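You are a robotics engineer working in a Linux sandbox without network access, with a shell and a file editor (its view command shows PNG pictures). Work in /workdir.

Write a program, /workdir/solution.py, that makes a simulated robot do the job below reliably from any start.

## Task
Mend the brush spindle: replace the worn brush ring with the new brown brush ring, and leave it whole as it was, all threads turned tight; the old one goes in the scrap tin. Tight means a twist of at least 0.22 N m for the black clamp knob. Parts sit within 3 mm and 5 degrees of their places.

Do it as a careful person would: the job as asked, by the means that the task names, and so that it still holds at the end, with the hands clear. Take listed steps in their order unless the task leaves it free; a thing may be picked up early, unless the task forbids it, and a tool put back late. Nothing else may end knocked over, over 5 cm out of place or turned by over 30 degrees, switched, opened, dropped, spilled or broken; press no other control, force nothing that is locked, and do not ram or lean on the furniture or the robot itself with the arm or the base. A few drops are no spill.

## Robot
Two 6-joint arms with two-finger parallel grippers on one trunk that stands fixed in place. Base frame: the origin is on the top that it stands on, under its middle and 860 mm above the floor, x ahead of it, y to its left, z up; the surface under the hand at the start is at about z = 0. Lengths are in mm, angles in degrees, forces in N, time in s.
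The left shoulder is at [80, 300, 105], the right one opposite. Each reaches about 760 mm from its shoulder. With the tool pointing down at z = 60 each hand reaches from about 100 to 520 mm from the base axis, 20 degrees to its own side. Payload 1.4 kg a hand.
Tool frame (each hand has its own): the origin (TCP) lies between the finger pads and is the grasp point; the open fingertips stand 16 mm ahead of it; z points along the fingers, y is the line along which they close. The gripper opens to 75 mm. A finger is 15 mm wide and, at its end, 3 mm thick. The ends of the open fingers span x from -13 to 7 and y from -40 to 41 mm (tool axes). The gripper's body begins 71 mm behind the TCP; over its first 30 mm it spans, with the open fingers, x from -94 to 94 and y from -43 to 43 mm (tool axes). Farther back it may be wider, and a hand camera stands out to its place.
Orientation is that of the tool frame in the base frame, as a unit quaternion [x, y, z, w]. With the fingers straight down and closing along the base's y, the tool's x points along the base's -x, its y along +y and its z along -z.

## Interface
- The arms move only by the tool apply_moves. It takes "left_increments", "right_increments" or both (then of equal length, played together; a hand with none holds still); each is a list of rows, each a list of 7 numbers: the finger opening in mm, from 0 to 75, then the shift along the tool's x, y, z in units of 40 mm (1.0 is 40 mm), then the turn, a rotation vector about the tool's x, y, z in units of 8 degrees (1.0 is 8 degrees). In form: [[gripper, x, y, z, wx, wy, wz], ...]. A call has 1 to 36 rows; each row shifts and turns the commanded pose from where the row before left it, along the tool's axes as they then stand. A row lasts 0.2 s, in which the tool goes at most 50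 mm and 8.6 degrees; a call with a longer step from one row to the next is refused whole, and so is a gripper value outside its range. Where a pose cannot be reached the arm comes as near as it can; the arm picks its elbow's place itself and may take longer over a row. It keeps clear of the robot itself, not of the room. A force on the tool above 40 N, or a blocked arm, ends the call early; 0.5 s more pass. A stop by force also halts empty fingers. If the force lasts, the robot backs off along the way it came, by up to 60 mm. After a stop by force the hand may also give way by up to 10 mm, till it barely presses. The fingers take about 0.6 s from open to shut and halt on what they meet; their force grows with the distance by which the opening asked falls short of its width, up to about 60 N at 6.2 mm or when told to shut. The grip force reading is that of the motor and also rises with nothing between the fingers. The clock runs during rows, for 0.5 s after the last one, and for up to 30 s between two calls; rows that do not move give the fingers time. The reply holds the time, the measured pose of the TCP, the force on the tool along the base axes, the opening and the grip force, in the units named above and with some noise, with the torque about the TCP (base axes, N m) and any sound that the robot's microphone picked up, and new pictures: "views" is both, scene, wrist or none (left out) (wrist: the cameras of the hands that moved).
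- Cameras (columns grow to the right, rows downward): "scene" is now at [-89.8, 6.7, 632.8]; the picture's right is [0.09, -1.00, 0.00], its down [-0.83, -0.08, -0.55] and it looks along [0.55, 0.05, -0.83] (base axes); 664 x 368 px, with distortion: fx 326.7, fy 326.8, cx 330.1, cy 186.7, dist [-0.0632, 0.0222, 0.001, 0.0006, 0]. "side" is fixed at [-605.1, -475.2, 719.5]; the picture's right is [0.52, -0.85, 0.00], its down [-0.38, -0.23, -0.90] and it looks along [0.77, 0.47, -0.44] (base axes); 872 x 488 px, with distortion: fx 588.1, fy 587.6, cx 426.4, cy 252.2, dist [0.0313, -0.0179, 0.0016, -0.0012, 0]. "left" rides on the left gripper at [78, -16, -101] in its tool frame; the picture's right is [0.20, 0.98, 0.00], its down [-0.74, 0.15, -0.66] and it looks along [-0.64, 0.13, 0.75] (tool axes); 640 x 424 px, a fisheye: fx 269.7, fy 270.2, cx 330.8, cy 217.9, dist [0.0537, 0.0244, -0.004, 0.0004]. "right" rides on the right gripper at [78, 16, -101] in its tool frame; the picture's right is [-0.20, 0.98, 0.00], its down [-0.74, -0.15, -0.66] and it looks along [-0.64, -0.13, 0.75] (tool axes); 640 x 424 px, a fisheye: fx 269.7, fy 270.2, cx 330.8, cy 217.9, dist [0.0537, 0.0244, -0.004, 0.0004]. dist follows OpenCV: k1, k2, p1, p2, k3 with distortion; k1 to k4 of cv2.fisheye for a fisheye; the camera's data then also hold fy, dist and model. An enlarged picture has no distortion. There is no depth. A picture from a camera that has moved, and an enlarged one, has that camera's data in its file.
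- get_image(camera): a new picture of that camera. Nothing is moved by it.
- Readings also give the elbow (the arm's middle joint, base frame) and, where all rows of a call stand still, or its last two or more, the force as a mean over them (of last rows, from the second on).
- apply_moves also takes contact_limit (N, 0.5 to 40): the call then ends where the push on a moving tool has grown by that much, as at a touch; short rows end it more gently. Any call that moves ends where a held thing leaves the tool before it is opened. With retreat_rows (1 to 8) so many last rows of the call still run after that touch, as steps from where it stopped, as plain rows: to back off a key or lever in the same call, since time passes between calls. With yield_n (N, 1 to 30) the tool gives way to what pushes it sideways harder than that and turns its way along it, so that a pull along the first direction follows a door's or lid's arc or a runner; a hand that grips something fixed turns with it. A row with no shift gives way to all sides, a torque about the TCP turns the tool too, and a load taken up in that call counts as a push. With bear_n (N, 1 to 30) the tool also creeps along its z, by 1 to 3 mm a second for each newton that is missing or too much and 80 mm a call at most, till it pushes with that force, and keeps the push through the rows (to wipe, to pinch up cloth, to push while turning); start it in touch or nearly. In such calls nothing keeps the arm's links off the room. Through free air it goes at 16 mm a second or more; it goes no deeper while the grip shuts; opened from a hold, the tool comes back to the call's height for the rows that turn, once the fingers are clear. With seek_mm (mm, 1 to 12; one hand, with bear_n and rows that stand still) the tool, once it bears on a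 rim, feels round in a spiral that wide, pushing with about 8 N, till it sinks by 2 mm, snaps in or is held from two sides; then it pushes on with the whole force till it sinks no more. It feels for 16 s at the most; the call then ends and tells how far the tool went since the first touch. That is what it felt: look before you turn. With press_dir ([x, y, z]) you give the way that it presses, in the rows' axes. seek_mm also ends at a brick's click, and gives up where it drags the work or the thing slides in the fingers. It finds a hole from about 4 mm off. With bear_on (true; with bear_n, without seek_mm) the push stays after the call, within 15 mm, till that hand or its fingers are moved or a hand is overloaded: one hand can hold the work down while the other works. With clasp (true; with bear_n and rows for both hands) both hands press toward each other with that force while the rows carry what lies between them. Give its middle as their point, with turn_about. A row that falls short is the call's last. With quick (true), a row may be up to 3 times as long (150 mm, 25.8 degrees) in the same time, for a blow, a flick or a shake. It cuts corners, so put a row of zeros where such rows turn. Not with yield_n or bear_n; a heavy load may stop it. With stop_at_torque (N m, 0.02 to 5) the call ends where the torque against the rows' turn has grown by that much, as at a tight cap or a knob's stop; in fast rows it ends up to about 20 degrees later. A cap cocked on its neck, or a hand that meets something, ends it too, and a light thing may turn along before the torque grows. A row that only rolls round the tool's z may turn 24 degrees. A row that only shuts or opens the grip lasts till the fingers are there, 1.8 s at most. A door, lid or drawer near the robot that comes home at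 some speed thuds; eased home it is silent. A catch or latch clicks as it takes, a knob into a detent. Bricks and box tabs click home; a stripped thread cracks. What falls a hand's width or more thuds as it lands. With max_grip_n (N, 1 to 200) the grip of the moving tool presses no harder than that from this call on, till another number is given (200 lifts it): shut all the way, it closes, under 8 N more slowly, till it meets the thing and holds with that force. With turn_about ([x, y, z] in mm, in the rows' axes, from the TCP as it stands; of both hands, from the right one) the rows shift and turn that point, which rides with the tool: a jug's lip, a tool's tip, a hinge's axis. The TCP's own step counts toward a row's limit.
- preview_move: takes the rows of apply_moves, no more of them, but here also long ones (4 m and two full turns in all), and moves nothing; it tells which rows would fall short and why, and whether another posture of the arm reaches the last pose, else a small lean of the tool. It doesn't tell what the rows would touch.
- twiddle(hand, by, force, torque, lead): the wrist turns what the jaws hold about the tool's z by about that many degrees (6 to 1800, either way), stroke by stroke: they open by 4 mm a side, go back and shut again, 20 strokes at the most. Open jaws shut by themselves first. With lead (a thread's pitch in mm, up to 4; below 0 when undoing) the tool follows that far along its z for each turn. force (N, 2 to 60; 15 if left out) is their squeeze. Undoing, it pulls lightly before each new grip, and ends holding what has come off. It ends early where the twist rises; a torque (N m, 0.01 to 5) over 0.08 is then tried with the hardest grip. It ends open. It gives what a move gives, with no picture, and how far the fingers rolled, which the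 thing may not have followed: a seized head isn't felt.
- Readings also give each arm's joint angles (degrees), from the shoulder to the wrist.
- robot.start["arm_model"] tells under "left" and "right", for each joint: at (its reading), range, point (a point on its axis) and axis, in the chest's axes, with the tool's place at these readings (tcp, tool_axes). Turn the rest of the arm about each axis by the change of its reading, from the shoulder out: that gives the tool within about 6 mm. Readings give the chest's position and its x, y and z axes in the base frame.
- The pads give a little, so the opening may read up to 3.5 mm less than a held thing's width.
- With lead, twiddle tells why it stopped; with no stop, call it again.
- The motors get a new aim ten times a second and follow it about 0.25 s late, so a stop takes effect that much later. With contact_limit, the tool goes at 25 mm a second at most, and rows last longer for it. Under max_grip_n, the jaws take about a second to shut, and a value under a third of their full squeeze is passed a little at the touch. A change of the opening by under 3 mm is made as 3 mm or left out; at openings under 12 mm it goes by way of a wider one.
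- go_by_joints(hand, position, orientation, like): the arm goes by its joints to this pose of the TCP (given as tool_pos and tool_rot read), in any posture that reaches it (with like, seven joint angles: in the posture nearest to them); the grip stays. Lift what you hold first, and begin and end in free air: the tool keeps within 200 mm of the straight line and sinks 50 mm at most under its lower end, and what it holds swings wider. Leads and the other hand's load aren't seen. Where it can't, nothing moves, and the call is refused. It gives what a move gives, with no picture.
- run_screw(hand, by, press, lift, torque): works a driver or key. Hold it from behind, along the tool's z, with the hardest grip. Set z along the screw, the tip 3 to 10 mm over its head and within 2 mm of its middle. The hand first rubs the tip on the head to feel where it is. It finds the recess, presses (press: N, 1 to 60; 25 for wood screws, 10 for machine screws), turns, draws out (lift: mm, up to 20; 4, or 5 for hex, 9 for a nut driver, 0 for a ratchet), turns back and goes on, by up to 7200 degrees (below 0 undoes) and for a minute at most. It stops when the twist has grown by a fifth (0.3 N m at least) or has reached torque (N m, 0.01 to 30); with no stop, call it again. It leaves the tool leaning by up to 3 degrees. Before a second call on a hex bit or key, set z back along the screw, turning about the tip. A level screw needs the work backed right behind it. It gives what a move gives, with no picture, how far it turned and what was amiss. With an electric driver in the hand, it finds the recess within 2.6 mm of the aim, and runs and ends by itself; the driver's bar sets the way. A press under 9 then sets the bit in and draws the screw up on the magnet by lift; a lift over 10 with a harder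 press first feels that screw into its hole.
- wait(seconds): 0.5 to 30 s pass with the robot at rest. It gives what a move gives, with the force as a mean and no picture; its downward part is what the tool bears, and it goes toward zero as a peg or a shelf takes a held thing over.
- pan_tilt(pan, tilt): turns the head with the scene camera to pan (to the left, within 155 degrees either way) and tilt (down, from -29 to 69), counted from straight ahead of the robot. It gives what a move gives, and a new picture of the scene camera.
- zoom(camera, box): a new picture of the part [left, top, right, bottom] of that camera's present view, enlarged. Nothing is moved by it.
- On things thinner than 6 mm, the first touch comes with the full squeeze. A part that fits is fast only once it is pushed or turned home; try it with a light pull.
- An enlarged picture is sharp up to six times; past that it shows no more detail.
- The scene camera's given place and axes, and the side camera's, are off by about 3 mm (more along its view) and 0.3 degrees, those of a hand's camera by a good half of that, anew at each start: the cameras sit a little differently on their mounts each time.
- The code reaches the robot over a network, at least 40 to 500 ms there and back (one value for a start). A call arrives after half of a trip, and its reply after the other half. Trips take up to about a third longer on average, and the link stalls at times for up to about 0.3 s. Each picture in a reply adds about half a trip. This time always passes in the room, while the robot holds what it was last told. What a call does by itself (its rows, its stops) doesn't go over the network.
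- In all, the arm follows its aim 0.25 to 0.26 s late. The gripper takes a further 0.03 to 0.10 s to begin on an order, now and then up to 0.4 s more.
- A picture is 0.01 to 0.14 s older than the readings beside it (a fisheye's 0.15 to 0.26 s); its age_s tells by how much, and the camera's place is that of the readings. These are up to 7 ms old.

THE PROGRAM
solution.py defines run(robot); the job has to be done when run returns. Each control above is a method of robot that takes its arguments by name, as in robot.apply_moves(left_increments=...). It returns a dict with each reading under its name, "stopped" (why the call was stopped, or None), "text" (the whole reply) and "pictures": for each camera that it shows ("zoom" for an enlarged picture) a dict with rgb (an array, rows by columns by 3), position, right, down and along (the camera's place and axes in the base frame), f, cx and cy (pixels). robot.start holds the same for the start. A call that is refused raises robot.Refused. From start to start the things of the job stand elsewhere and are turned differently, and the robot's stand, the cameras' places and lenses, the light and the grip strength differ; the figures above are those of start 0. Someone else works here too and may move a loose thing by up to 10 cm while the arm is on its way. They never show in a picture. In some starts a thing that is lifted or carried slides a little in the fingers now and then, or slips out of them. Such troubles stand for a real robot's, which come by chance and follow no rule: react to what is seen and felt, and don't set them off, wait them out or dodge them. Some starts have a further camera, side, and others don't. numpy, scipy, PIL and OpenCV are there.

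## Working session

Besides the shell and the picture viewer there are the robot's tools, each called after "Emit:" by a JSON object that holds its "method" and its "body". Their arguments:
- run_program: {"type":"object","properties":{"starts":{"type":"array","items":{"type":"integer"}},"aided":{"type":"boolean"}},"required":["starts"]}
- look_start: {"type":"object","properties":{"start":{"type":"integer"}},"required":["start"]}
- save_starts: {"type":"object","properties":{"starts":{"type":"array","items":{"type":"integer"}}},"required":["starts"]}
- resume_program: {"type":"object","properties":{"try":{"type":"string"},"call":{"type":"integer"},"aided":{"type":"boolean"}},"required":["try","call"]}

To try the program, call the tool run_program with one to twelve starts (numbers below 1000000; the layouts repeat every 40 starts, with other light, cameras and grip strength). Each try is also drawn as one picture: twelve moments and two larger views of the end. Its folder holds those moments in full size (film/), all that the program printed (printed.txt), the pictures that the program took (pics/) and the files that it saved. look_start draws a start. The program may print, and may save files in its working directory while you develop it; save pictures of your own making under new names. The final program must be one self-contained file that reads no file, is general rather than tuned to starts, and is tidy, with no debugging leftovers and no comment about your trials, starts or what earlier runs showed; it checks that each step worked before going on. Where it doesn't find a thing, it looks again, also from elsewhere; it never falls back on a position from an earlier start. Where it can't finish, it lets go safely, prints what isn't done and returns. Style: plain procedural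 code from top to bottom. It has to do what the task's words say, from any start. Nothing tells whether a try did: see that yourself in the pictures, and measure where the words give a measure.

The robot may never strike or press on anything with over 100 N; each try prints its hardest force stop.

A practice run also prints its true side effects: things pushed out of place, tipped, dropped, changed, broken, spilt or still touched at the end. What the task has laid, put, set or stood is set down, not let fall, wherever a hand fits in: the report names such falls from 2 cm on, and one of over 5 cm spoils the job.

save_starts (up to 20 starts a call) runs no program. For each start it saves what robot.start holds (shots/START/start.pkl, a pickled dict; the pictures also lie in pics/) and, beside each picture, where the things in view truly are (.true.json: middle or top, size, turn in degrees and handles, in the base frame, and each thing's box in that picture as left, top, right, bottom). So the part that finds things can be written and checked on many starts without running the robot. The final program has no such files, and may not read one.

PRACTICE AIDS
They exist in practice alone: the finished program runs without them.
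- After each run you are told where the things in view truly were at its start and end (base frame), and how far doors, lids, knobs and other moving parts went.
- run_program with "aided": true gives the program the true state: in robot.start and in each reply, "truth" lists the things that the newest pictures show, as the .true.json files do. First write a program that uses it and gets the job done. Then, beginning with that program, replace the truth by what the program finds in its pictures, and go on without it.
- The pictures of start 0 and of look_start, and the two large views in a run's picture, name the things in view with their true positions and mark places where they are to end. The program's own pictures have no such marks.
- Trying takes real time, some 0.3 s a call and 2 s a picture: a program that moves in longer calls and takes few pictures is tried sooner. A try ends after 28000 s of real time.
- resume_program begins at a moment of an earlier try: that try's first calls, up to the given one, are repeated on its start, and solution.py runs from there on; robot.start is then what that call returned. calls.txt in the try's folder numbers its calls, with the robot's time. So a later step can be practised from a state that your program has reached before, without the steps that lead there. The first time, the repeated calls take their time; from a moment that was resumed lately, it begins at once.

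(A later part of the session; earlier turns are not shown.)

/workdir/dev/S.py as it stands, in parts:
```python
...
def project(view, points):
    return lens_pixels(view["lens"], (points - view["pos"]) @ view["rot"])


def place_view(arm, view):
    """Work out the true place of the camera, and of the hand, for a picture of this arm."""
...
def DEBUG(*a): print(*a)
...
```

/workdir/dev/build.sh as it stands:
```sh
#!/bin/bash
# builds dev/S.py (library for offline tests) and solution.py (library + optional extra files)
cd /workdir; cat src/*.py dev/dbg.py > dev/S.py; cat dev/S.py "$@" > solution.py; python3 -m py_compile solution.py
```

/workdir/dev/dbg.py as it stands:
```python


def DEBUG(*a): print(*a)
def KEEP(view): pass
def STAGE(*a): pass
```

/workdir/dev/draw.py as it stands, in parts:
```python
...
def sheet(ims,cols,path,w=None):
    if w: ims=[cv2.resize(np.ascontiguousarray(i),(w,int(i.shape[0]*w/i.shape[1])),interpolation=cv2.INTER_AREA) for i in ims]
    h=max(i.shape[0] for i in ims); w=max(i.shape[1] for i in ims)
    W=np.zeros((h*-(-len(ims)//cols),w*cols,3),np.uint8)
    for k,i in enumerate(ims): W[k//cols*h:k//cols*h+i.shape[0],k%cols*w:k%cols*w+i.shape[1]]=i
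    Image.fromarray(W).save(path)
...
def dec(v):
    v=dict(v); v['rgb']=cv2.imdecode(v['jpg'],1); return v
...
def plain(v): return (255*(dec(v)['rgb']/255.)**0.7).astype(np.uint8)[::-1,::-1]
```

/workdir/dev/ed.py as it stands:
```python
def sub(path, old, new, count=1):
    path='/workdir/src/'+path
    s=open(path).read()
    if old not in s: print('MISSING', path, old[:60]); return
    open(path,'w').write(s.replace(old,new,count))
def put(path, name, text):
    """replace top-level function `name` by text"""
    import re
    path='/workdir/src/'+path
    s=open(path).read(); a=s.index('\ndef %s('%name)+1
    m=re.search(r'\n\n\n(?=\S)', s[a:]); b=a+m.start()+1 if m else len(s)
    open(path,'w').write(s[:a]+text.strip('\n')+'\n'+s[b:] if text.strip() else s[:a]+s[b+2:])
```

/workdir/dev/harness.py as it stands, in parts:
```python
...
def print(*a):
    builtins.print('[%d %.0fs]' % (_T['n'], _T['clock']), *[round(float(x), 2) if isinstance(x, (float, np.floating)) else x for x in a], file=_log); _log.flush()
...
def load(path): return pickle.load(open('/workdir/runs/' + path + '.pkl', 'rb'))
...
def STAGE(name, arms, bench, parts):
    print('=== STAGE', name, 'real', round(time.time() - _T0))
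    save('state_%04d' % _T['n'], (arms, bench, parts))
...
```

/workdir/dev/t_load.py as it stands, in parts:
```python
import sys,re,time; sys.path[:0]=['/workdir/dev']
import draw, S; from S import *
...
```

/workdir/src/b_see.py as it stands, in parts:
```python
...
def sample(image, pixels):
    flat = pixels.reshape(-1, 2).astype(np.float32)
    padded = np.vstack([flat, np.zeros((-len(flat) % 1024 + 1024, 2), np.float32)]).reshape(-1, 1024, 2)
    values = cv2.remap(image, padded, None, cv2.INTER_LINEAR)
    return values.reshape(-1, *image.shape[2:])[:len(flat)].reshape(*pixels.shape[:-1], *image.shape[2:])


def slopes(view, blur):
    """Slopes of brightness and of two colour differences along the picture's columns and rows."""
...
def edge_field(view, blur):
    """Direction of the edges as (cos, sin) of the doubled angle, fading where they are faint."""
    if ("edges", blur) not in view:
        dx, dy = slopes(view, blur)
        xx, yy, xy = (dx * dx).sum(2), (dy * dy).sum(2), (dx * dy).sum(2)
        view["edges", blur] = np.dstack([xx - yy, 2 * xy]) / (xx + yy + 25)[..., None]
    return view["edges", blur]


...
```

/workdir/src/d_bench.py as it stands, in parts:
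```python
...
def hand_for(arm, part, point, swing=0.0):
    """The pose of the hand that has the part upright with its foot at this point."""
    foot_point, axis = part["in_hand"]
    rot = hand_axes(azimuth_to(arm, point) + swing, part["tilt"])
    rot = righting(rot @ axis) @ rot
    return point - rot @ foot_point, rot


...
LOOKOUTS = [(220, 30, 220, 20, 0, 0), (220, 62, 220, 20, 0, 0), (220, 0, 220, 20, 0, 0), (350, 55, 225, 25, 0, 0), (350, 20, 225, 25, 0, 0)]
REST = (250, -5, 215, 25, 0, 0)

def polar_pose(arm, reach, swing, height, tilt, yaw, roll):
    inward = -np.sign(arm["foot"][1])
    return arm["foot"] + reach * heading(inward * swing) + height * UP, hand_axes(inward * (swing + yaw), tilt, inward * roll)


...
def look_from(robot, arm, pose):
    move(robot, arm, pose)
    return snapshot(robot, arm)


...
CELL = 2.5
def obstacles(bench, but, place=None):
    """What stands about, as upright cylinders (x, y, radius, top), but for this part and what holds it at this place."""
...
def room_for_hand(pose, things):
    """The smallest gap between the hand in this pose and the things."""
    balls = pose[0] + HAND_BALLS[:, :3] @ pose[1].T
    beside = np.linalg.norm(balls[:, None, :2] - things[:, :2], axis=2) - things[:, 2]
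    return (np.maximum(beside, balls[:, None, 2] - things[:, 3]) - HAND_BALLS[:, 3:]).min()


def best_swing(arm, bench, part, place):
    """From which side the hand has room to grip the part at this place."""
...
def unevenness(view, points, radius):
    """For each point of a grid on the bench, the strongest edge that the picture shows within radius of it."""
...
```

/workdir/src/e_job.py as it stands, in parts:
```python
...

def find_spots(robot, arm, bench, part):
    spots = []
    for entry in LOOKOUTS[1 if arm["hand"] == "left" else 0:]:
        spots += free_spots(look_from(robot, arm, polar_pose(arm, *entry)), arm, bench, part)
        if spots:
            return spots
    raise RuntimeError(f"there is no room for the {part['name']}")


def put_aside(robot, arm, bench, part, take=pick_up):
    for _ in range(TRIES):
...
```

View /workdir/view/a.png

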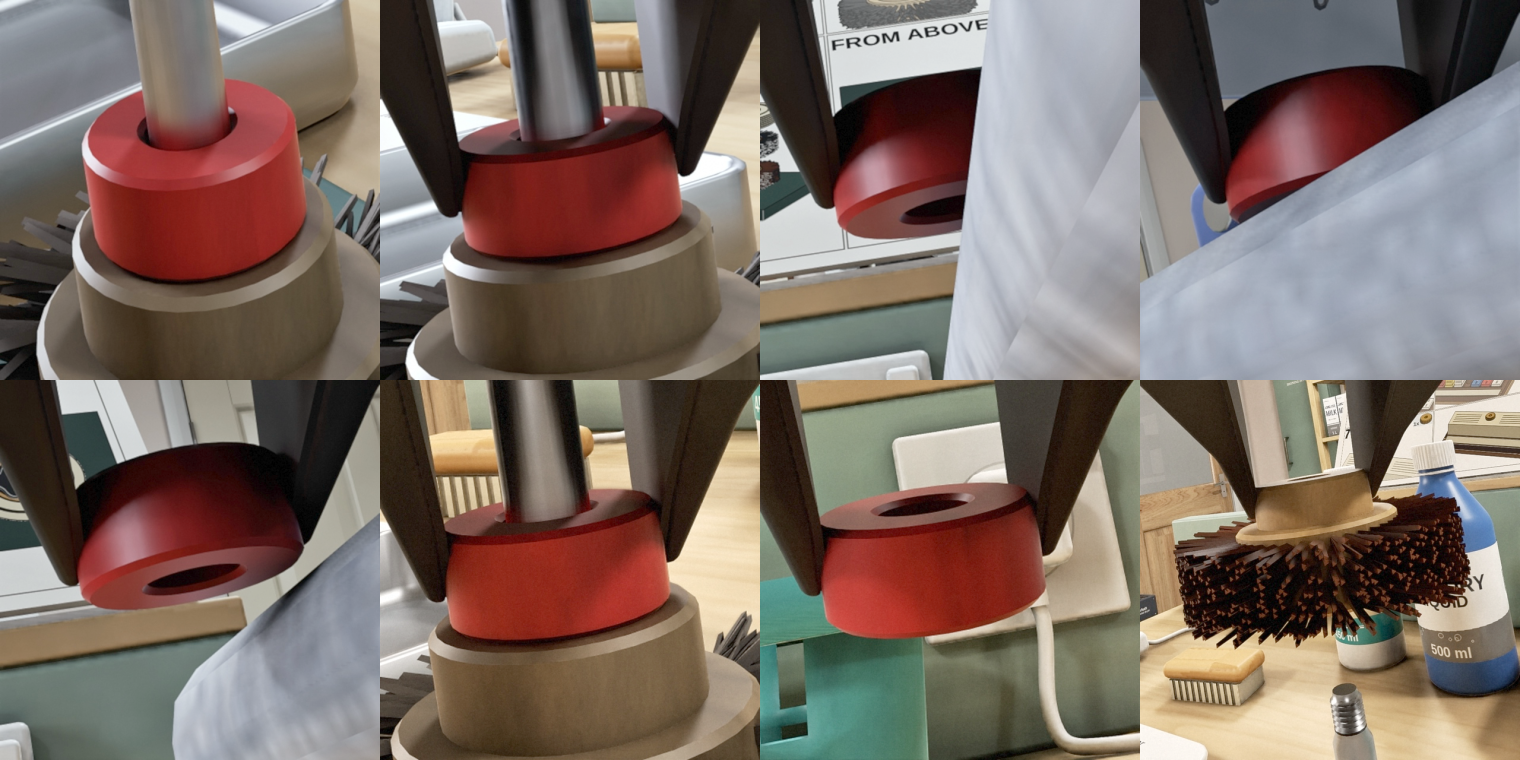

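```bash
cd /workdir; python3 - <<'EOF'
import sys; sys.path[:0]=['/workdir/dev']
from ed import *
put('d_bench.py','free_spots','''
def free_spots(views, arm, bench, part):
    """Flat, empty places near the stand and within easy reach at which the part can be set down, the best first."""
    points = np.stack(np.meshgrid(np.arange(60, 520, CELL), np.arange(-340, 300, CELL), [2.0], indexing="ij"), -1)[:, :, 0]
    radius = max(part["radius"] + 5, part["width"] / 2 + 18)
    rough = np.min([unevenness(view, points, radius) for view in views], axis=0)[::3, ::3].ravel()
    points, things = points[::3, ::3].reshape(-1, 3), obstacles(bench, part)
    reach, distance = (np.linalg.norm(points - centre, axis=1) for centre in (arm["foot"], bench["stand"]))
    kept_free = np.array(bench["lanes"] + things[:, :3].tolist())
    gap = (np.linalg.norm(points[:, None, :2] - kept_free[:, :2], axis=2) - kept_free[:, 2]).min(1) - part["radius"]
    cost = 1000 * np.maximum(rough, 0.06) + 0.03 * np.abs(reach - 300) + 0.01 * distance + 0.1 * np.minimum(gap, 40)
    allowed = np.flatnonzero((rough < 0.5) & (gap > 6) & (reach > 200) & (reach < 470) & (distance < 320) & (points[:, 0] < 430))
    spots = []
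    for index in allowed[np.argsort(cost[allowed])]:
        spot = points[index]
        if all(np.linalg.norm(spot - other) > 50 for other in spots) and room_for_hand(hand_for(arm, part, spot), things) > 5:
            spots.append(spot)
            DEBUG("    spot", spot, rough[index])
            if len(spots) == 3:
                break
    return spots
''')
put('e_job.py','find_spots','''
def find_spots(robot, arm, bench, part):
    views = []
    for entry in LOOKOUTS:
        views.append(look_from(robot, arm, polar_pose(arm, *entry)))
        spots = free_spots(views, arm, bench, part) if len(views) > 1 else []
        if spots:
            return spots
    raise RuntimeError(f"there is no room for the {part['name']}")
''')
sub('d_bench.py','REST = (250, -5, 215, 25, 0, 0)','REST = (240, 0, 215, 25, 0, 0)')
EOF
dev/build.sh; cat > dev/t_spots.py <<'EOF'
import sys,re,glob,pickle; sys.path[:0]=['/workdir/dev']
import draw, S; from S import *
np.set_printoptions(precision=2,suppress=True,linewidth=200)
ims=[]
for run in sys.argv[1:]:
    V=draw.views(run); arms,bench,parts=pickle.load(open(sorted(glob.glob('/workdir/runs/%s/state_*.pkl'%run))[0],'rb'))
    worn,new,between,knob=parts; bench['loose']=[new]
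    whole={h:[draw.dec(v) for n,v in V.items() if n<79 and v['lens'].get('model')=='fisheye' and (n<39)==(h=='right')] for h in arms}
    out=[]
    S.DEBUG=lambda *a: out.append('%.2f'%a[2])
    pts=np.stack(np.meshgrid(np.arange(520,60,-1.),np.arange(330,-340,-1.),[2.0],indexing='ij'),-1)[:,:,0]
    for h in arms:
        for v in whole[h]: v['play']=np.zeros(6); place_view(arms[h],v)
    r=whole['right'][1]; l=whole['left'][2]
    im=np.where((pts[...,1]<60)[...,None],sample(r['rgb'],project(r,pts)),sample(l['rgb'],project(l,pts))).copy()
    px=lambda p:(int(330-p[1]),int(520-p[0]))
    for c in bench['lanes']: cv2.circle(im,px(c),int(c[2]),(0,0,255),1)
    for part in [knob]+between[::-1]:
        arm=arms[part['hand']]; sp=free_spots(whole[part['hand']][1:3],arm,bench,part); out.append('|')
        if not sp: print('none',part['name']); continue
        part['place']=sp[0]; bench['loose'].append(part)
        cv2.circle(im,px(sp[0]),int(part['radius']),(0,255,0),2); cv2.putText(im,part['name'][:3],px(sp[0]),0,0.5,(255,0,0),2)
    print(run,' '.join(out),[round(room_for_hand(hand_for(arms[p['hand']],p,p['place'],best_swing(arms[p['hand']],bench,p,p['place'])),obstacles(bench,p))) for p in bench['loose']]); ims.append(im)
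draw.sheet(ims,2,'/workdir/view/a.png')
EOF
python3 dev/t_spots.py 012_start{1,2,3,4}
```

```text
012_start1 0.06 0.05 0.05 | 0.04 0.05 0.03 | 0.05 0.01 0.06 | 0.04 0.02 0.05 | 0.03 0.04 0.18 | 0.01 0.22 | [36, 15, 8, 11, 15, 11, 16]
012_start2 0.04 0.04 0.04 | 0.04 0.04 0.03 | 0.04 0.04 0.05 | 0.04 0.02 0.04 | 0.04 0.05 0.04 | 0.06 0.02 0.05 | [20, 12, 10, 21, 10, 17, 12]
012_start3 0.05 0.05 0.03 | 0.05 0.03 0.03 | 0.04 0.04 0.06 | 0.04 0.03 0.03 | 0.02 0.02 0.09 | 0.03 0.06 0.21 | [23, 12, 13, 13, 10, 15, 6]
012_start4 0.05 0.03 0.02 | 0.03 0.04 0.06 | 0.06 0.03 0.07 | 0.06 0.05 0.02 | 0.02 0.07 0.09 | 0.05 0.25 0.28 | [21, 9, 6, 12, 14, 13, 28]
```

View /workdir/view/a.png

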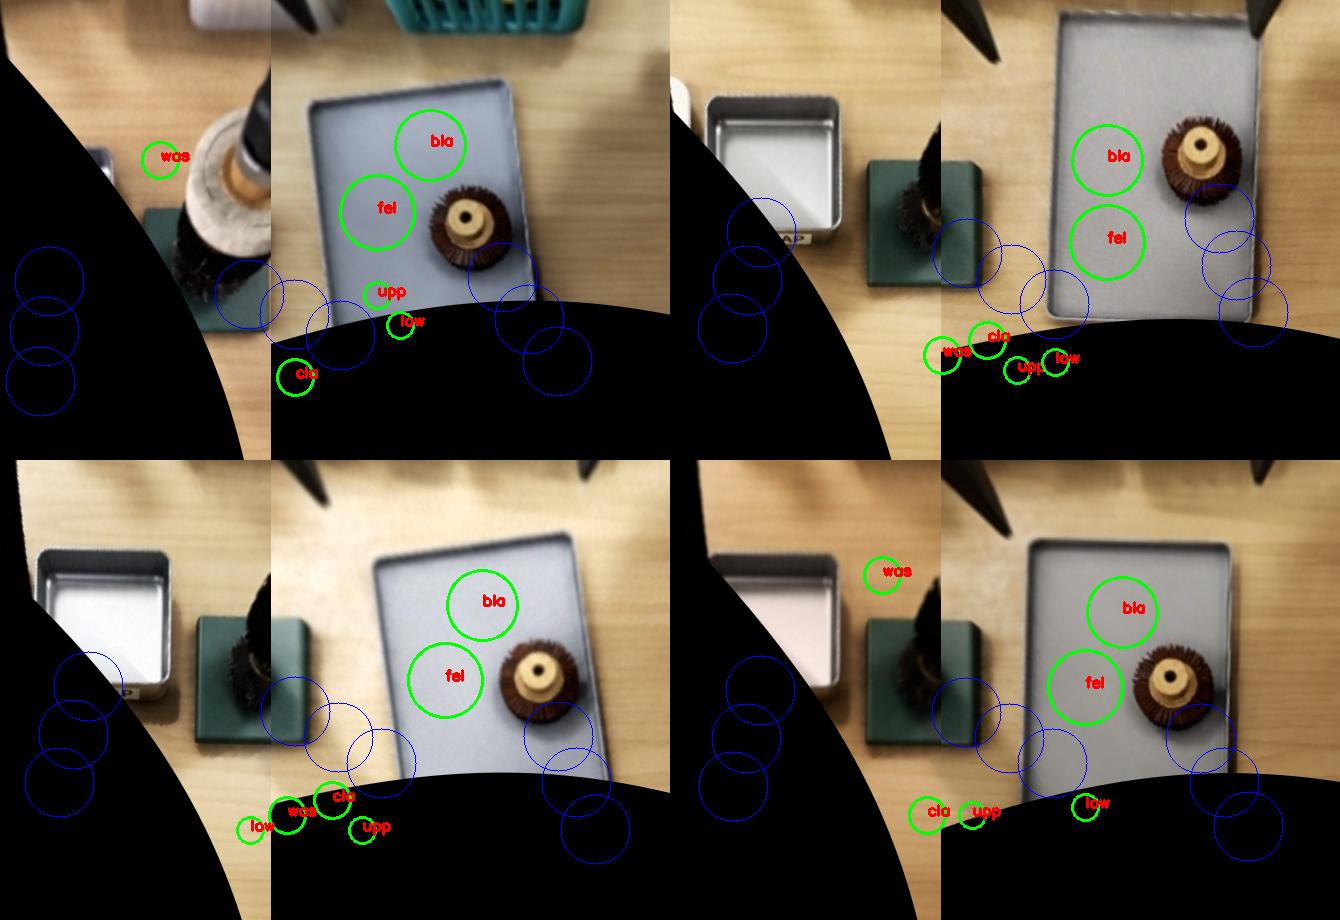

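```bash
cd /workdir; python3 - <<'EOF'
import sys; sys.path[:0]=['/workdir/dev']
from ed import *
sub('d_bench.py','(gap > 6)','(gap > 12)')
sub('b_see.py','''        dx, dy = slopes(view, blur)
        xx,''','''        dx, dy = slopes({"rgb": view["rgb"]}, blur)
        xx,''')
EOF
dev/build.sh dev/harness.py; cat > dev/sum.sh <<'EOF'
#!/bin/bash
for d in /workdir/runs/$1_start*; do echo "--- ${d##*/}: $(grep STAGE $d/log.txt | tail -1 | cut -c1-60)"; grep -E "Stopped|STOPPED|LOST|Trace|Error|wall" $d/log.txt | grep -v "torque grew" | sed 's/; the commanded.*//' | cut -c1-170; done
EOF
chmod +x dev/sum.sh
```

```text
(no output)
```

Emit:
{"method": "run_program", "body": {"starts": [3,5,6,7,8,9], "aided": true}}

```text
start 3: the program ran to its end; ended at 1204 s after 814 calls; force stops 0; side effects: none; picture: runs/013_start3/film.png
truly, at the start (base frame, mm): polisher spindle stand middle [295.0, 75.0, 80.0], turned -90.0 degrees; brown brush ring middle [291.0, -211.0, 20.0], turned -82.0 degrees; black brush ring middle [295.0, 75.0, 82.0], turned -90.0 degrees; felt buffing ring middle [295.0, 75.0, 125.0], turned -90.0 degrees; steel clamp washer middle [295.0, 75.0, 145.0], turned -90.0 degrees; black clamp knob middle [295.0, 75.0, 160.0], turned -90.0 degrees; worn brush ring middle [295.0, 75.0, 40.0], turned -90.0 degrees; scrap top [340.0, 225.0, 4.0], turned -90.0 degrees; scrap tin middle [340.0, 225.0, 14.0], turned -90.0 degrees; kitchen scale middle [320.0, 390.0, 9.0], turned -90.0 degrees; nail brush middle [520.0, 410.0, 18.0], turned 100.0 degrees; kitchen scale tare button middle [234.0, 335.0, 19.0], slid to -0.0 (shut 0.0, open 2.0); peg jaw middle [562.0, -254.0, 9.0], turned to -0.0 degrees (shut 0.0, open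 17.0); sprung peg middle [571.0, -251.0, 9.0], turned 93.0 degrees; brush tray middle [280.0, -165.0, 7.0], turned -82.0 degrees; peg jaw middle [561.0, -171.0, 9.0], turned to -0.0 degrees (shut 0.0, open 17.0)
truly, at the end (base frame, mm): polisher spindle stand middle [294.0, 76.0, 80.0], turned -91.0 degrees; brown brush ring middle [295.0, 76.0, 40.0], turned -51.0 degrees; black brush ring middle [294.0, 76.0, 82.0], turned -87.0 degrees; felt buffing ring middle [294.0, 76.0, 125.0], turned -88.0 degrees; steel clamp washer middle [294.0, 76.0, 145.0], turned -111.0 degrees; black clamp knob middle [294.0, 76.0, 160.0], turned -43.0 degrees; worn brush ring middle [343.0, 224.0, 20.0], turned -60.0 degrees; scrap top [340.0, 225.0, 4.0], turned -90.0 degrees; kitchen scale tare button middle [234.0, 335.0, 19.0], slid to -0.0 (shut 0.0, open 2.0); kitchen scale middle [320.0, 390.0, 9.0], turned -90.0 degrees; scrap tin middle [340.0, 225.0, 14.0], turned -90.0 degrees; brush tray middle [280.0, -165.0, 7.0], turned -82.0 degrees; nail brush middle [520.0, 410.0, 18.0], turned 100.0 degrees; steam press heat dial middle [232.0, -555.0, 36.0], turned to 0.0 degrees (shut 0.0, open 270.0); lid middle [630.0, 290.0, 191.0], turned -100.0 degrees; peg jaw middle [562.0, -254.0, 9.0], turned to -0.0 degrees (shut 0.0, open 17.0)
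truly, parts that move: kitchen scale tare button slides from 0 (shut) to 2 (open) mm: -0 at the start, -0 to -0 on the way, -0 at the end; peg jaw turns from 0 (shut) to 17 (open) degrees: -0 at the start, -0 to -0 on the way, -0 at the end; peg jaw turns from 0 (shut) to 17 (open) degrees: -0 at the start, -0 to -0 on the way, -0 at the end; steam press heat dial turns from 0 (shut) to 270 (open) degrees: 0 at the start, 0 to 0 on the way, 0 at the end; peg jaw turns from 0 (shut) to 17 (open) degrees: -0 at the start, -0 to -0 on the way, -0 at the end; peg jaw turns from 0 (shut) to 17 (open) degrees: -0 at the start, -0 to -0 on the way, -0 at the end; peg jaw turns from 0 (shut) to 17 (open) degrees: -0 at the start, -0 to -0 on the way, -0 at the end

start 5: the program ran to its end; ended at 577 s after 370 calls; force stops 0; side effects: sp spacer1 is still touched; picture: runs/013_start5/film.png
truly, at the start (base frame, mm): polisher spindle stand middle [295.0, 125.0, 80.0], turned -90.0 degrees; brown brush ring middle [284.0, -153.0, 20.0], turned -98.0 degrees; red spacer middle [295.0, 125.0, 61.0], turned -90.0 degrees; black brush ring middle [295.0, 125.0, 82.0], turned -90.0 degrees; red spacer middle [295.0, 125.0, 104.0], turned -90.0 degrees; felt buffing ring middle [295.0, 125.0, 125.0], turned -90.0 degrees; steel clamp washer middle [295.0, 125.0, 145.0], turned -90.0 degrees; black clamp knob middle [295.0, 125.0, 160.0], turned -90.0 degrees; worn brush ring middle [295.0, 125.0, 40.0], turned -90.0 degrees; scrap top [340.0, 275.0, 4.0], turned -90.0 degrees; scrap tin middle [340.0, 275.0, 14.0], turned -90.0 degrees; kitchen scale middle [320.0, 440.0, 9.0], turned -90.0 degrees; brush tray middle [286.0, -106.0, 7.0], turned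 -98.0 degrees; peg jaw middle [562.0, -204.0, 9.0], turned to -0.0 degrees (shut 0.0, open 17.0); kitchen scale tare button middle [234.0, 385.0, 19.0], slid to -0.0 (shut 0.0, open 2.0); sprung peg middle [571.0, -201.0, 9.0], turned 93.0 degrees
truly, at the end (base frame, mm): polisher spindle stand middle [295.0, 125.0, 80.0], turned -90.0 degrees; brown brush ring middle [284.0, -153.0, 20.0], turned -98.0 degrees; red spacer middle [148.0, -12.0, 180.0], turned -59.0 degrees; black brush ring middle [160.0, 141.0, 16.0], turned -72.0 degrees; red spacer middle [372.0, -153.0, 10.0], turned -124.0 degrees; felt buffing ring middle [327.0, -63.0, 20.0], turned -103.0 degrees; steel clamp washer middle [185.0, -58.0, 9.0], turned -124.0 degrees; black clamp knob middle [182.0, 62.0, 10.0], turned -119.0 degrees; worn brush ring middle [295.0, 125.0, 40.0], turned -89.0 degrees; scrap top [340.0, 275.0, 4.0], turned -90.0 degrees; scrap tin middle [340.0, 275.0, 14.0], turned -90.0 degrees; kitchen scale tare button middle [234.0, 385.0, 19.0], slid to -0.0 (shut 0.0, open 2.0); kitchen scale middle [320.0, 440.0, 9.0], turned -90.0 degrees; brush tray middle [286.0, -106.0, 7.0], turned -98.0 degrees; lid middle [620.0, 230.0, 201.0], turned -90.0 degrees; lid middle [630.0, 340.0, 191.0], turned -100.0 degrees
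truly, parts that move: peg jaw turns from 0 (shut) to 17 (open) degrees: -0 at the start, -0 to -0 on the way, -0 at the end; kitchen scale tare button slides from 0 (shut) to 2 (open) mm: -0 at the start, -0 to -0 on the way, -0 at the end; steam press heat dial turns from 0 (shut) to 270 (open) degrees: 0 at the start, 0 to 0 on the way, 0 at the end; peg jaw turns from 0 (shut) to 17 (open) degrees: -0 at the start, -0 to -0 on the way, -0 at the end; peg jaw turns from 0 (shut) to 17 (open) degrees: -0 at the start, -0 to -0 on the way, -0 at the end; peg jaw turns from 0 (shut) to 17 (open) degrees: -0 at the start, -0 to -0 on the way, -0 at the end; steam press head turns from 0 (shut) to 55 (open) degrees: 54.8 at the start, 54.8 to 54.8 on the way, 54.8 at the end; peg jaw turns from 0 (shut) to 17 (open) degrees: -0 at the start, -0 to -0 on the way, -0 at the end

start 6: the program ran to its end; ended at 577 s after 372 calls; force stops 0; side effects: sp spacer1 is still touched; picture: runs/013_start6/film.png
truly, at the start (base frame, mm): polisher spindle stand middle [295.0, 75.0, 80.0], turned -90.0 degrees; brown brush ring middle [339.0, -202.0, 20.0], turned -99.0 degrees; black brush ring middle [295.0, 75.0, 82.0], turned -90.0 degrees; felt buffing ring middle [295.0, 75.0, 125.0], turned -90.0 degrees; steel clamp washer middle [295.0, 75.0, 145.0], turned -90.0 degrees; black clamp knob middle [295.0, 75.0, 160.0], turned -90.0 degrees; worn brush ring middle [295.0, 75.0, 40.0], turned -90.0 degrees; scrap top [340.0, 225.0, 4.0], turned -90.0 degrees; scrap tin middle [340.0, 225.0, 14.0], turned -90.0 degrees; kitchen scale middle [320.0, 390.0, 9.0], turned -90.0 degrees; nail brush middle [520.0, 410.0, 18.0], turned 100.0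 degrees; kitchen scale tare button middle [234.0, 335.0, 19.0], slid to -0.0 (shut 0.0, open 2.0); brush tray middle [342.0, -155.0, 7.0], turned -99.0 degrees; peg jaw middle [562.0, -254.0, 9.0], turned to -0.0 degrees (shut 0.0, open 17.0); sprung peg middle [571.0, -251.0, 9.0], turned 93.0 degrees; peg jaw middle [584.0, -253.0, 9.0], turned to -0.0 degrees (shut 0.0, open 17.0)
truly, at the end (base frame, mm): polisher spindle stand middle [295.0, 75.0, 80.0], turned -90.0 degrees; brown brush ring middle [339.0, -202.0, 20.0], turned -99.0 degrees; red spacer middle [216.0, -128.0, 183.0], turned -116.0 degrees; black brush ring middle [164.0, 91.0, 16.0], turned -71.0 degrees; red spacer middle [263.0, -165.0, 10.0], turned -115.0 degrees; felt buffing ring middle [293.0, -101.0, 20.0], turned -104.0 degrees; steel clamp washer middle [149.0, -50.0, 5.0], turned -119.0 degrees; black clamp knob middle [180.0, 12.0, 10.0], turned -114.0 degrees; worn brush ring middle [295.0, 75.0, 40.0], turned -90.0 degrees; scrap top [340.0, 225.0, 4.0], turned -90.0 degrees; kitchen scale tare button middle [234.0, 335.0, 19.0], slid to -0.0 (shut 0.0, open 2.0); kitchen scale middle [320.0, 390.0, 9.0], turned -90.0 degrees; scrap tin middle [340.0, 225.0, 14.0], turned -90.0 degrees; brush tray middle [342.0, -155.0, 7.0], turned -99.0 degrees; nail brush middle [520.0, 410.0, 18.0], turned 100.0 degrees; lid middle [630.0, 290.0, 191.0], turned -100.0 degrees
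truly, parts that move: kitchen scale tare button slides from 0 (shut) to 2 (open) mm: -0 at the start, -0 to -0 on the way, -0 at the end; peg jaw turns from 0 (shut) to 17 (open) degrees: -0 at the start, -0 to -0 on the way, -0 at the end; peg jaw turns from 0 (shut) to 17 (open) degrees: -0 at the start, -0 to -0 on the way, -0 at the end; steam press heat dial turns from 0 (shut) to 270 (open) degrees: 0 at the start, 0 to 0 on the way, 0 at the end; peg jaw turns from 0 (shut) to 17 (open) degrees: -0 at the start, -0 to -0 on the way, -0 at the end; peg jaw turns from 0 (shut) to 17 (open) degrees: -0 at the start, -0 to -0 on the way, -0 at the end; peg jaw turns from 0 (shut) to 17 (open) degrees: -0 at the start, -0 to -0 on the way, -0 at the end

start 7: the program ran to its end; ended at 1509 s after 907 calls; force stops 0; side effects: none; picture: runs/013_start7/film.png
truly, at the start (base frame, mm): polisher spindle stand middle [295.0, 75.0, 80.0], turned -90.0 degrees; brown brush ring middle [288.0, -213.0, 20.0], turned -104.0 degrees; black brush ring middle [295.0, 75.0, 82.0], turned -90.0 degrees; felt buffing ring middle [295.0, 75.0, 125.0], turned -90.0 degrees; steel clamp washer middle [295.0, 75.0, 145.0], turned -90.0 degrees; black clamp knob middle [295.0, 75.0, 160.0], turned -90.0 degrees; worn brush ring middle [295.0, 75.0, 40.0], turned -90.0 degrees; scrap top [340.0, 225.0, 4.0], turned -90.0 degrees; scrap tin middle [340.0, 225.0, 14.0], turned -90.0 degrees; kitchen scale middle [320.0, 390.0, 9.0], turned -90.0 degrees; nail brush middle [520.0, 410.0, 18.0], turned 100.0 degrees; kitchen scale tare button middle [234.0, 335.0, 19.0], slid to -0.0 (shut 0.0, open 2.0); peg jaw middle [562.0, -254.0, 9.0], turned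 to -0.0 degrees (shut 0.0, open 17.0); brush tray middle [294.0, -166.0, 7.0], turned -104.0 degrees; sprung peg middle [571.0, -251.0, 9.0], turned 93.0 degrees; peg jaw middle [584.0, -253.0, 9.0], turned to -0.0 degrees (shut 0.0, open 17.0)
truly, at the end (base frame, mm): polisher spindle stand middle [295.0, 75.0, 80.0], turned -90.0 degrees; brown brush ring middle [295.0, 75.0, 40.0], turned -67.0 degrees; black brush ring middle [295.0, 75.0, 82.0], turned -88.0 degrees; felt buffing ring middle [295.0, 75.0, 125.0], turned -88.0 degrees; steel clamp washer middle [295.0, 75.0, 145.0], turned -89.0 degrees; black clamp knob middle [295.0, 75.0, 160.0], turned -45.0 degrees; worn brush ring middle [344.0, 223.0, 20.0], turned -60.0 degrees; scrap top [340.0, 225.0, 4.0], turned -90.0 degrees; kitchen scale tare button middle [234.0, 335.0, 19.0], slid to -0.0 (shut 0.0, open 2.0); scrap tin middle [340.0, 225.0, 14.0], turned -90.0 degrees; kitchen scale middle [320.0, 390.0, 9.0], turned -90.0 degrees; brush tray middle [294.0, -166.0, 7.0], turned -104.0 degrees; nail brush middle [520.0, 410.0, 18.0], turned 100.0 degrees; steam press heat dial middle [232.0, -555.0, 36.0], turned to 0.0 degrees (shut 0.0, open 270.0); lid middle [630.0, 290.0, 191.0], turned -100.0 degrees; lid middle [620.0, 180.0, 201.0], turned -90.0 degrees
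truly, parts that move: kitchen scale tare button slides from 0 (shut) to 2 (open) mm: -0 at the start, -0 to -0 on the way, -0 at the end; peg jaw turns from 0 (shut) to 17 (open) degrees: -0 at the start, -0 to -0 on the way, -0 at the end; peg jaw turns from 0 (shut) to 17 (open) degrees: -0 at the start, -0 to -0 on the way, -0 at the end; steam press heat dial turns from 0 (shut) to 270 (open) degrees: 0 at the start, 0 to 0 on the way, 0 at the end; peg jaw turns from 0 (shut) to 17 (open) degrees: -0 at the start, -0 to -0 on the way, -0 at the end; peg jaw turns from 0 (shut) to 17 (open) degrees: -0 at the start, -0 to -0 on the way, -0 at the end; peg jaw turns from 0 (shut) to 17 (open) degrees: -0 at the start, -0 to -0 on the way, -0 at the end

start 8: the program ran to its end; ended at 925 s after 613 calls; force stops 0; side effects: sp spacer1 is still touched; picture: runs/013_start8/film.png
truly, at the start (base frame, mm): polisher spindle stand middle [295.0, 75.0, 80.0], turned -90.0 degrees; brown brush ring middle [281.0, -202.0, 20.0], turned -84.0 degrees; black brush ring middle [295.0, 75.0, 82.0], turned -90.0 degrees; felt buffing ring middle [295.0, 75.0, 125.0], turned -90.0 degrees; steel clamp washer middle [295.0, 75.0, 145.0], turned -90.0 degrees; black clamp knob middle [295.0, 75.0, 160.0], turned -90.0 degrees; worn brush ring middle [295.0, 75.0, 40.0], turned -90.0 degrees; scrap top [340.0, 225.0, 4.0], turned -90.0 degrees; scrap tin middle [340.0, 225.0, 14.0], turned -90.0 degrees; kitchen scale middle [320.0, 390.0, 9.0], turned -90.0 degrees; nail brush middle [520.0, 410.0, 18.0], turned 100.0 degrees; kitchen scale tare button middle [234.0, 335.0, 19.0], slid to -0.0 (shut 0.0, open 2.0); peg jaw middle [562.0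, -254.0, 9.0], turned to -0.0 degrees (shut 0.0, open 17.0); sprung peg middle [571.0, -251.0, 9.0], turned 93.0 degrees; peg jaw middle [584.0, -253.0, 9.0], turned to -0.0 degrees (shut 0.0, open 17.0); brush tray middle [271.0, -156.0, 7.0], turned -84.0 degrees
truly, at the end (base frame, mm): polisher spindle stand middle [295.0, 75.0, 80.0], turned -90.0 degrees; brown brush ring middle [295.0, 75.0, 40.0], turned -50.0 degrees; red spacer middle [303.0, 83.0, 181.0], turned -88.0 degrees; black brush ring middle [372.0, -138.0, 20.0], turned -118.0 degrees; red spacer middle [192.0, -106.0, 10.0], turned -91.0 degrees; felt buffing ring middle [283.0, -107.0, 20.0], turned -105.0 degrees; steel clamp washer middle [407.0, 118.0, 5.0], turned -73.0 degrees; black clamp knob middle [182.0, 21.0, 10.0], turned -137.0 degrees; worn brush ring middle [336.0, 226.0, 20.0], turned -58.0 degrees; scrap top [340.0, 225.0, 4.0], turned -90.0 degrees; kitchen scale tare button middle [234.0, 335.0, 19.0], slid to -0.0 (shut 0.0, open 2.0); scrap tin middle [340.0, 225.0, 14.0], turned -90.0 degrees; kitchen scale middle [320.0, 390.0, 9.0], turned -90.0 degrees; brush tray middle [271.0, -156.0, 7.0], turned -84.0 degrees; nail brush middle [520.0, 410.0, 18.0], turned 100.0 degrees; lid middle [630.0, 290.0, 191.0], turned -100.0 degrees
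truly, parts that move: kitchen scale tare button slides from 0 (shut) to 2 (open) mm: -0 at the start, -0 to -0 on the way, -0 at the end; peg jaw turns from 0 (shut) to 17 (open) degrees: -0 at the start, -0 to -0 on the way, -0 at the end; peg jaw turns from 0 (shut) to 17 (open) degrees: -0 at the start, -0 to -0 on the way, -0 at the end; steam press heat dial turns from 0 (shut) to 270 (open) degrees: 0 at the start, 0 to 0 on the way, 0 at the end; peg jaw turns from 0 (shut) to 17 (open) degrees: -0 at the start, -0 to -0 on the way, -0 at the end; peg jaw turns from 0 (shut) to 17 (open) degrees: -0 at the start, -0 to -0 on the way, -0 at the end; peg jaw turns from 0 (shut) to 17 (open) degrees: -0 at the start, -0 to -0 on the way, -0 at the end

start 9: the program ran to its end; ended at 1441 s after 826 calls; force stops 0; side effects: none; picture: runs/013_start9/film.png
truly, at the start (base frame, mm): polisher spindle stand middle [295.0, 75.0, 80.0], turned -90.0 degrees; brown brush ring middle [294.0, -205.0, 20.0], turned -92.0 degrees; black brush ring middle [295.0, 75.0, 82.0], turned -90.0 degrees; felt buffing ring middle [295.0, 75.0, 125.0], turned -90.0 degrees; steel clamp washer middle [295.0, 75.0, 145.0], turned -90.0 degrees; black clamp knob middle [295.0, 75.0, 160.0], turned -90.0 degrees; worn brush ring middle [295.0, 75.0, 40.0], turned -90.0 degrees; scrap top [340.0, 225.0, 4.0], turned -90.0 degrees; scrap tin middle [340.0, 225.0, 14.0], turned -90.0 degrees; kitchen scale middle [320.0, 390.0, 9.0], turned -90.0 degrees; nail brush middle [520.0, 410.0, 18.0], turned 100.0 degrees; kitchen scale tare button middle [234.0, 335.0, 19.0], slid to -0.0 (shut 0.0, open 2.0); peg jaw middle [562.0, -254.0, 9.0], turned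 to -0.0 degrees (shut 0.0, open 17.0); sprung peg middle [571.0, -251.0, 9.0], turned 93.0 degrees; brush tray middle [290.0, -158.0, 7.0], turned -92.0 degrees; peg jaw middle [561.0, -171.0, 9.0], turned to -0.0 degrees (shut 0.0, open 17.0)
truly, at the end (base frame, mm): polisher spindle stand middle [294.0, 76.0, 80.0], turned -92.0 degrees; brown brush ring middle [295.0, 76.0, 40.0], turned -57.0 degrees; black brush ring middle [294.0, 77.0, 82.0], turned -88.0 degrees; felt buffing ring middle [294.0, 76.0, 125.0], turned -87.0 degrees; steel clamp washer middle [294.0, 77.0, 145.0], turned -85.0 degrees; black clamp knob middle [294.0, 76.0, 160.0], turned -47.0 degrees; worn brush ring middle [341.0, 226.0, 20.0], turned -60.0 degrees; scrap top [340.0, 225.0, 4.0], turned -90.0 degrees; scrap tin middle [340.0, 225.0, 14.0], turned -90.0 degrees; kitchen scale middle [320.0, 390.0, 9.0], turned -90.0 degrees; brush tray middle [290.0, -157.0, 7.0], turned -92.0 degrees; nail brush middle [520.0, 410.0, 18.0], turned 100.0 degrees; steam press heat dial middle [232.0, -555.0, 36.0], turned to 0.0 degrees (shut 0.0, open 270.0); lid middle [630.0, 290.0, 191.0], turned -100.0 degrees; coin middle [250.0, 550.0, 1.0], turned 90.0 degrees; peg jaw middle [562.0, -254.0, 9.0], turned to -0.0 degrees (shut 0.0, open 17.0)
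truly, parts that move: kitchen scale tare button slides from 0 (shut) to 2 (open) mm: -0 at the start, -0 to -0 on the way, -0 at the end; peg jaw turns from 0 (shut) to 17 (open) degrees: -0 at the start, -0 to -0 on the way, -0 at the end; peg jaw turns from 0 (shut) to 17 (open) degrees: -0 at the start, -0 to -0 on the way, -0 at the end; steam press heat dial turns from 0 (shut) to 270 (open) degrees: 0 at the start, 0 to 0 on the way, 0 at the end; peg jaw turns from 0 (shut) to 17 (open) degrees: -0 at the start, -0 to -0 on the way, -0 at the end; peg jaw turns from 0 (shut) to 17 (open) degrees: -0 at the start, -0 to -0 on the way, -0 at the end; peg jaw turns from 0 (shut) to 17 (open) degrees: -0 at the start, -0 to -0 on the way, -0 at the end; peg jaw turns from 0 (shut) to 17 (open) degrees: -0 at the start, -0 to -0 on the way, -0 at the end
```

```bash
cd /workdir; dev/sum.sh 013; for s in 5 6; do awk '/STAGE off lower/,0' runs/013_start$s/log.txt | grep -v likely | cut -c1-130|head -32; done
```

```text
--- 013_start3: [813 1202s] === STAGE done real 2977
[814 1204s] wall {'apply_moves': 2682, 'get_image': 97, 'zoom': 100} cpu 90.63 rss 302
--- 013_start5: [340 527s] === STAGE off lower spacer real 1414
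[370 577s] Stopped: there is no room to set the lower spacer down. Not done: worn ring in the scrap tin; brown ring and the other parts on the spindle; clamp knob tight.
[370 577s] wall {'apply_moves': 1313, 'get_image': 56, 'zoom': 41} cpu 65.58 rss 305
--- 013_start6: [344 530s] === STAGE off lower spacer real 1417
[372 577s] Stopped: there is no room to set the lower spacer down. Not done: worn ring in the scrap tin; brown ring and the other parts on the spindle; clamp knob tight.
[372 577s] wall {'apply_moves': 1323, 'get_image': 56, 'zoom': 41} cpu 66.74 rss 307
--- 013_start7: [906 1506s] === STAGE done real 3640
[907 1509s] wall {'apply_moves': 3204, 'get_image': 143, 'zoom': 176} cpu 103.17 rss 310
--- 013_start8: [462 755s] === STAGE on lower spacer real 1813
[613 925s] Stopped: the lower spacer doesn't go on the spindle. Not done: brown ring and the other parts on the spindle; clamp knob tight.
[613 925s] wall {'apply_moves': 1837, 'get_image': 92, 'zoom': 100} cpu 75.61 rss 304
--- 013_start9: [825 1438s] === STAGE done real 3518
[826 1441s] wall {'apply_moves': 3149, 'get_image': 129, 'zoom': 148} cpu 94.12 rss 305
[340 527s] === STAGE off lower spacer real 1414
[344 532s]     spot [ 195.  -107.5    2. ] 0.1
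[344 532s]     spot [142.5 -17.5   2. ] 0.23
[347 534s]     inspect [292.15 126.68   0.  ] -> [292.42 127.56   0.  ] support 0.51
[347 534s]   grasp lower spacer [292.42 127.56  55.  ] 0
[351 541s]     inspect [292.42 127.56  55.  ] -> [290.88 127.18  55.59] support 0.76
[356 548s]     steer 5 [0.77 0.47 1.32]
[358 555s]     drawn 2.84 F [-0.4, -0.1, -1.1]
[358 555s]   set down lower spacer [ 195.  -107.5    2. ] 0
[361 560s]     load [ 1.37 -1.34 -0.  ] lean [-0.01 -0.19 -0.  ] support 0.69 w 24.1
[364 566s]   set down lower spacer [142.5 -17.5   2. ] 15
[367 570s]     load [ 1.43 -0.2   0.3 ] lean [ 0.04 -0.12  0.  ] support 0.72 w 24.1
[369 574s]     touch [144.56 -12.56  14.45] behind 3.09 F [-0.5, -1.5, 4.1]
[370 577s] Stopped: there is no room to set the lower spacer down. Not done: worn ring in the scrap tin; brown ring and the other 
[370 577s] wall {'apply_moves': 1313, 'get_image': 56, 'zoom': 41} cpu 65.58 rss 305
[344 530s] === STAGE off lower spacer real 1417
[348 534s]     spot [ 165. -100.    2.] 0.3
[348 534s]     spot [ 210. -130.    2.] 0.4
[351 537s]     inspect [288.9   75.03   0.  ] -> [288.63  75.3    0.  ] support 0.52
[351 537s]   grasp lower spacer [288.63  75.3   55.  ] 0
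[355 543s]     inspect [288.63  75.3   55.  ] -> [288.25  75.36  55.43] support 0.75
[358 550s]     steer 3 [ 0.11 -0.31  0.16]
[360 557s]     drawn 2.84 F [-0.4, -0.8, -0.9]
[360 557s]   set down lower spacer [ 165. -100.    2.] 0
[363 561s]     load [ 2.06 -1.83  0.5 ] lean [ 0.07 -0.33  0.  ] support 0.72 w 23.9
[366 567s]   set down lower spacer [ 210. -130.    2.] -15
[369 571s]     load [-0.14 -0.03  0.04] lean [-0.07  0.05  0.  ] support 0.72 w 23.9
[372 577s] Stopped: there is no room to set the lower spacer down. Not done: worn ring in the scrap tin; brown ring and the other 
[372 577s] wall {'apply_moves': 1323, 'get_image': 56, 'zoom': 41} cpu 66.74 rss 307
```

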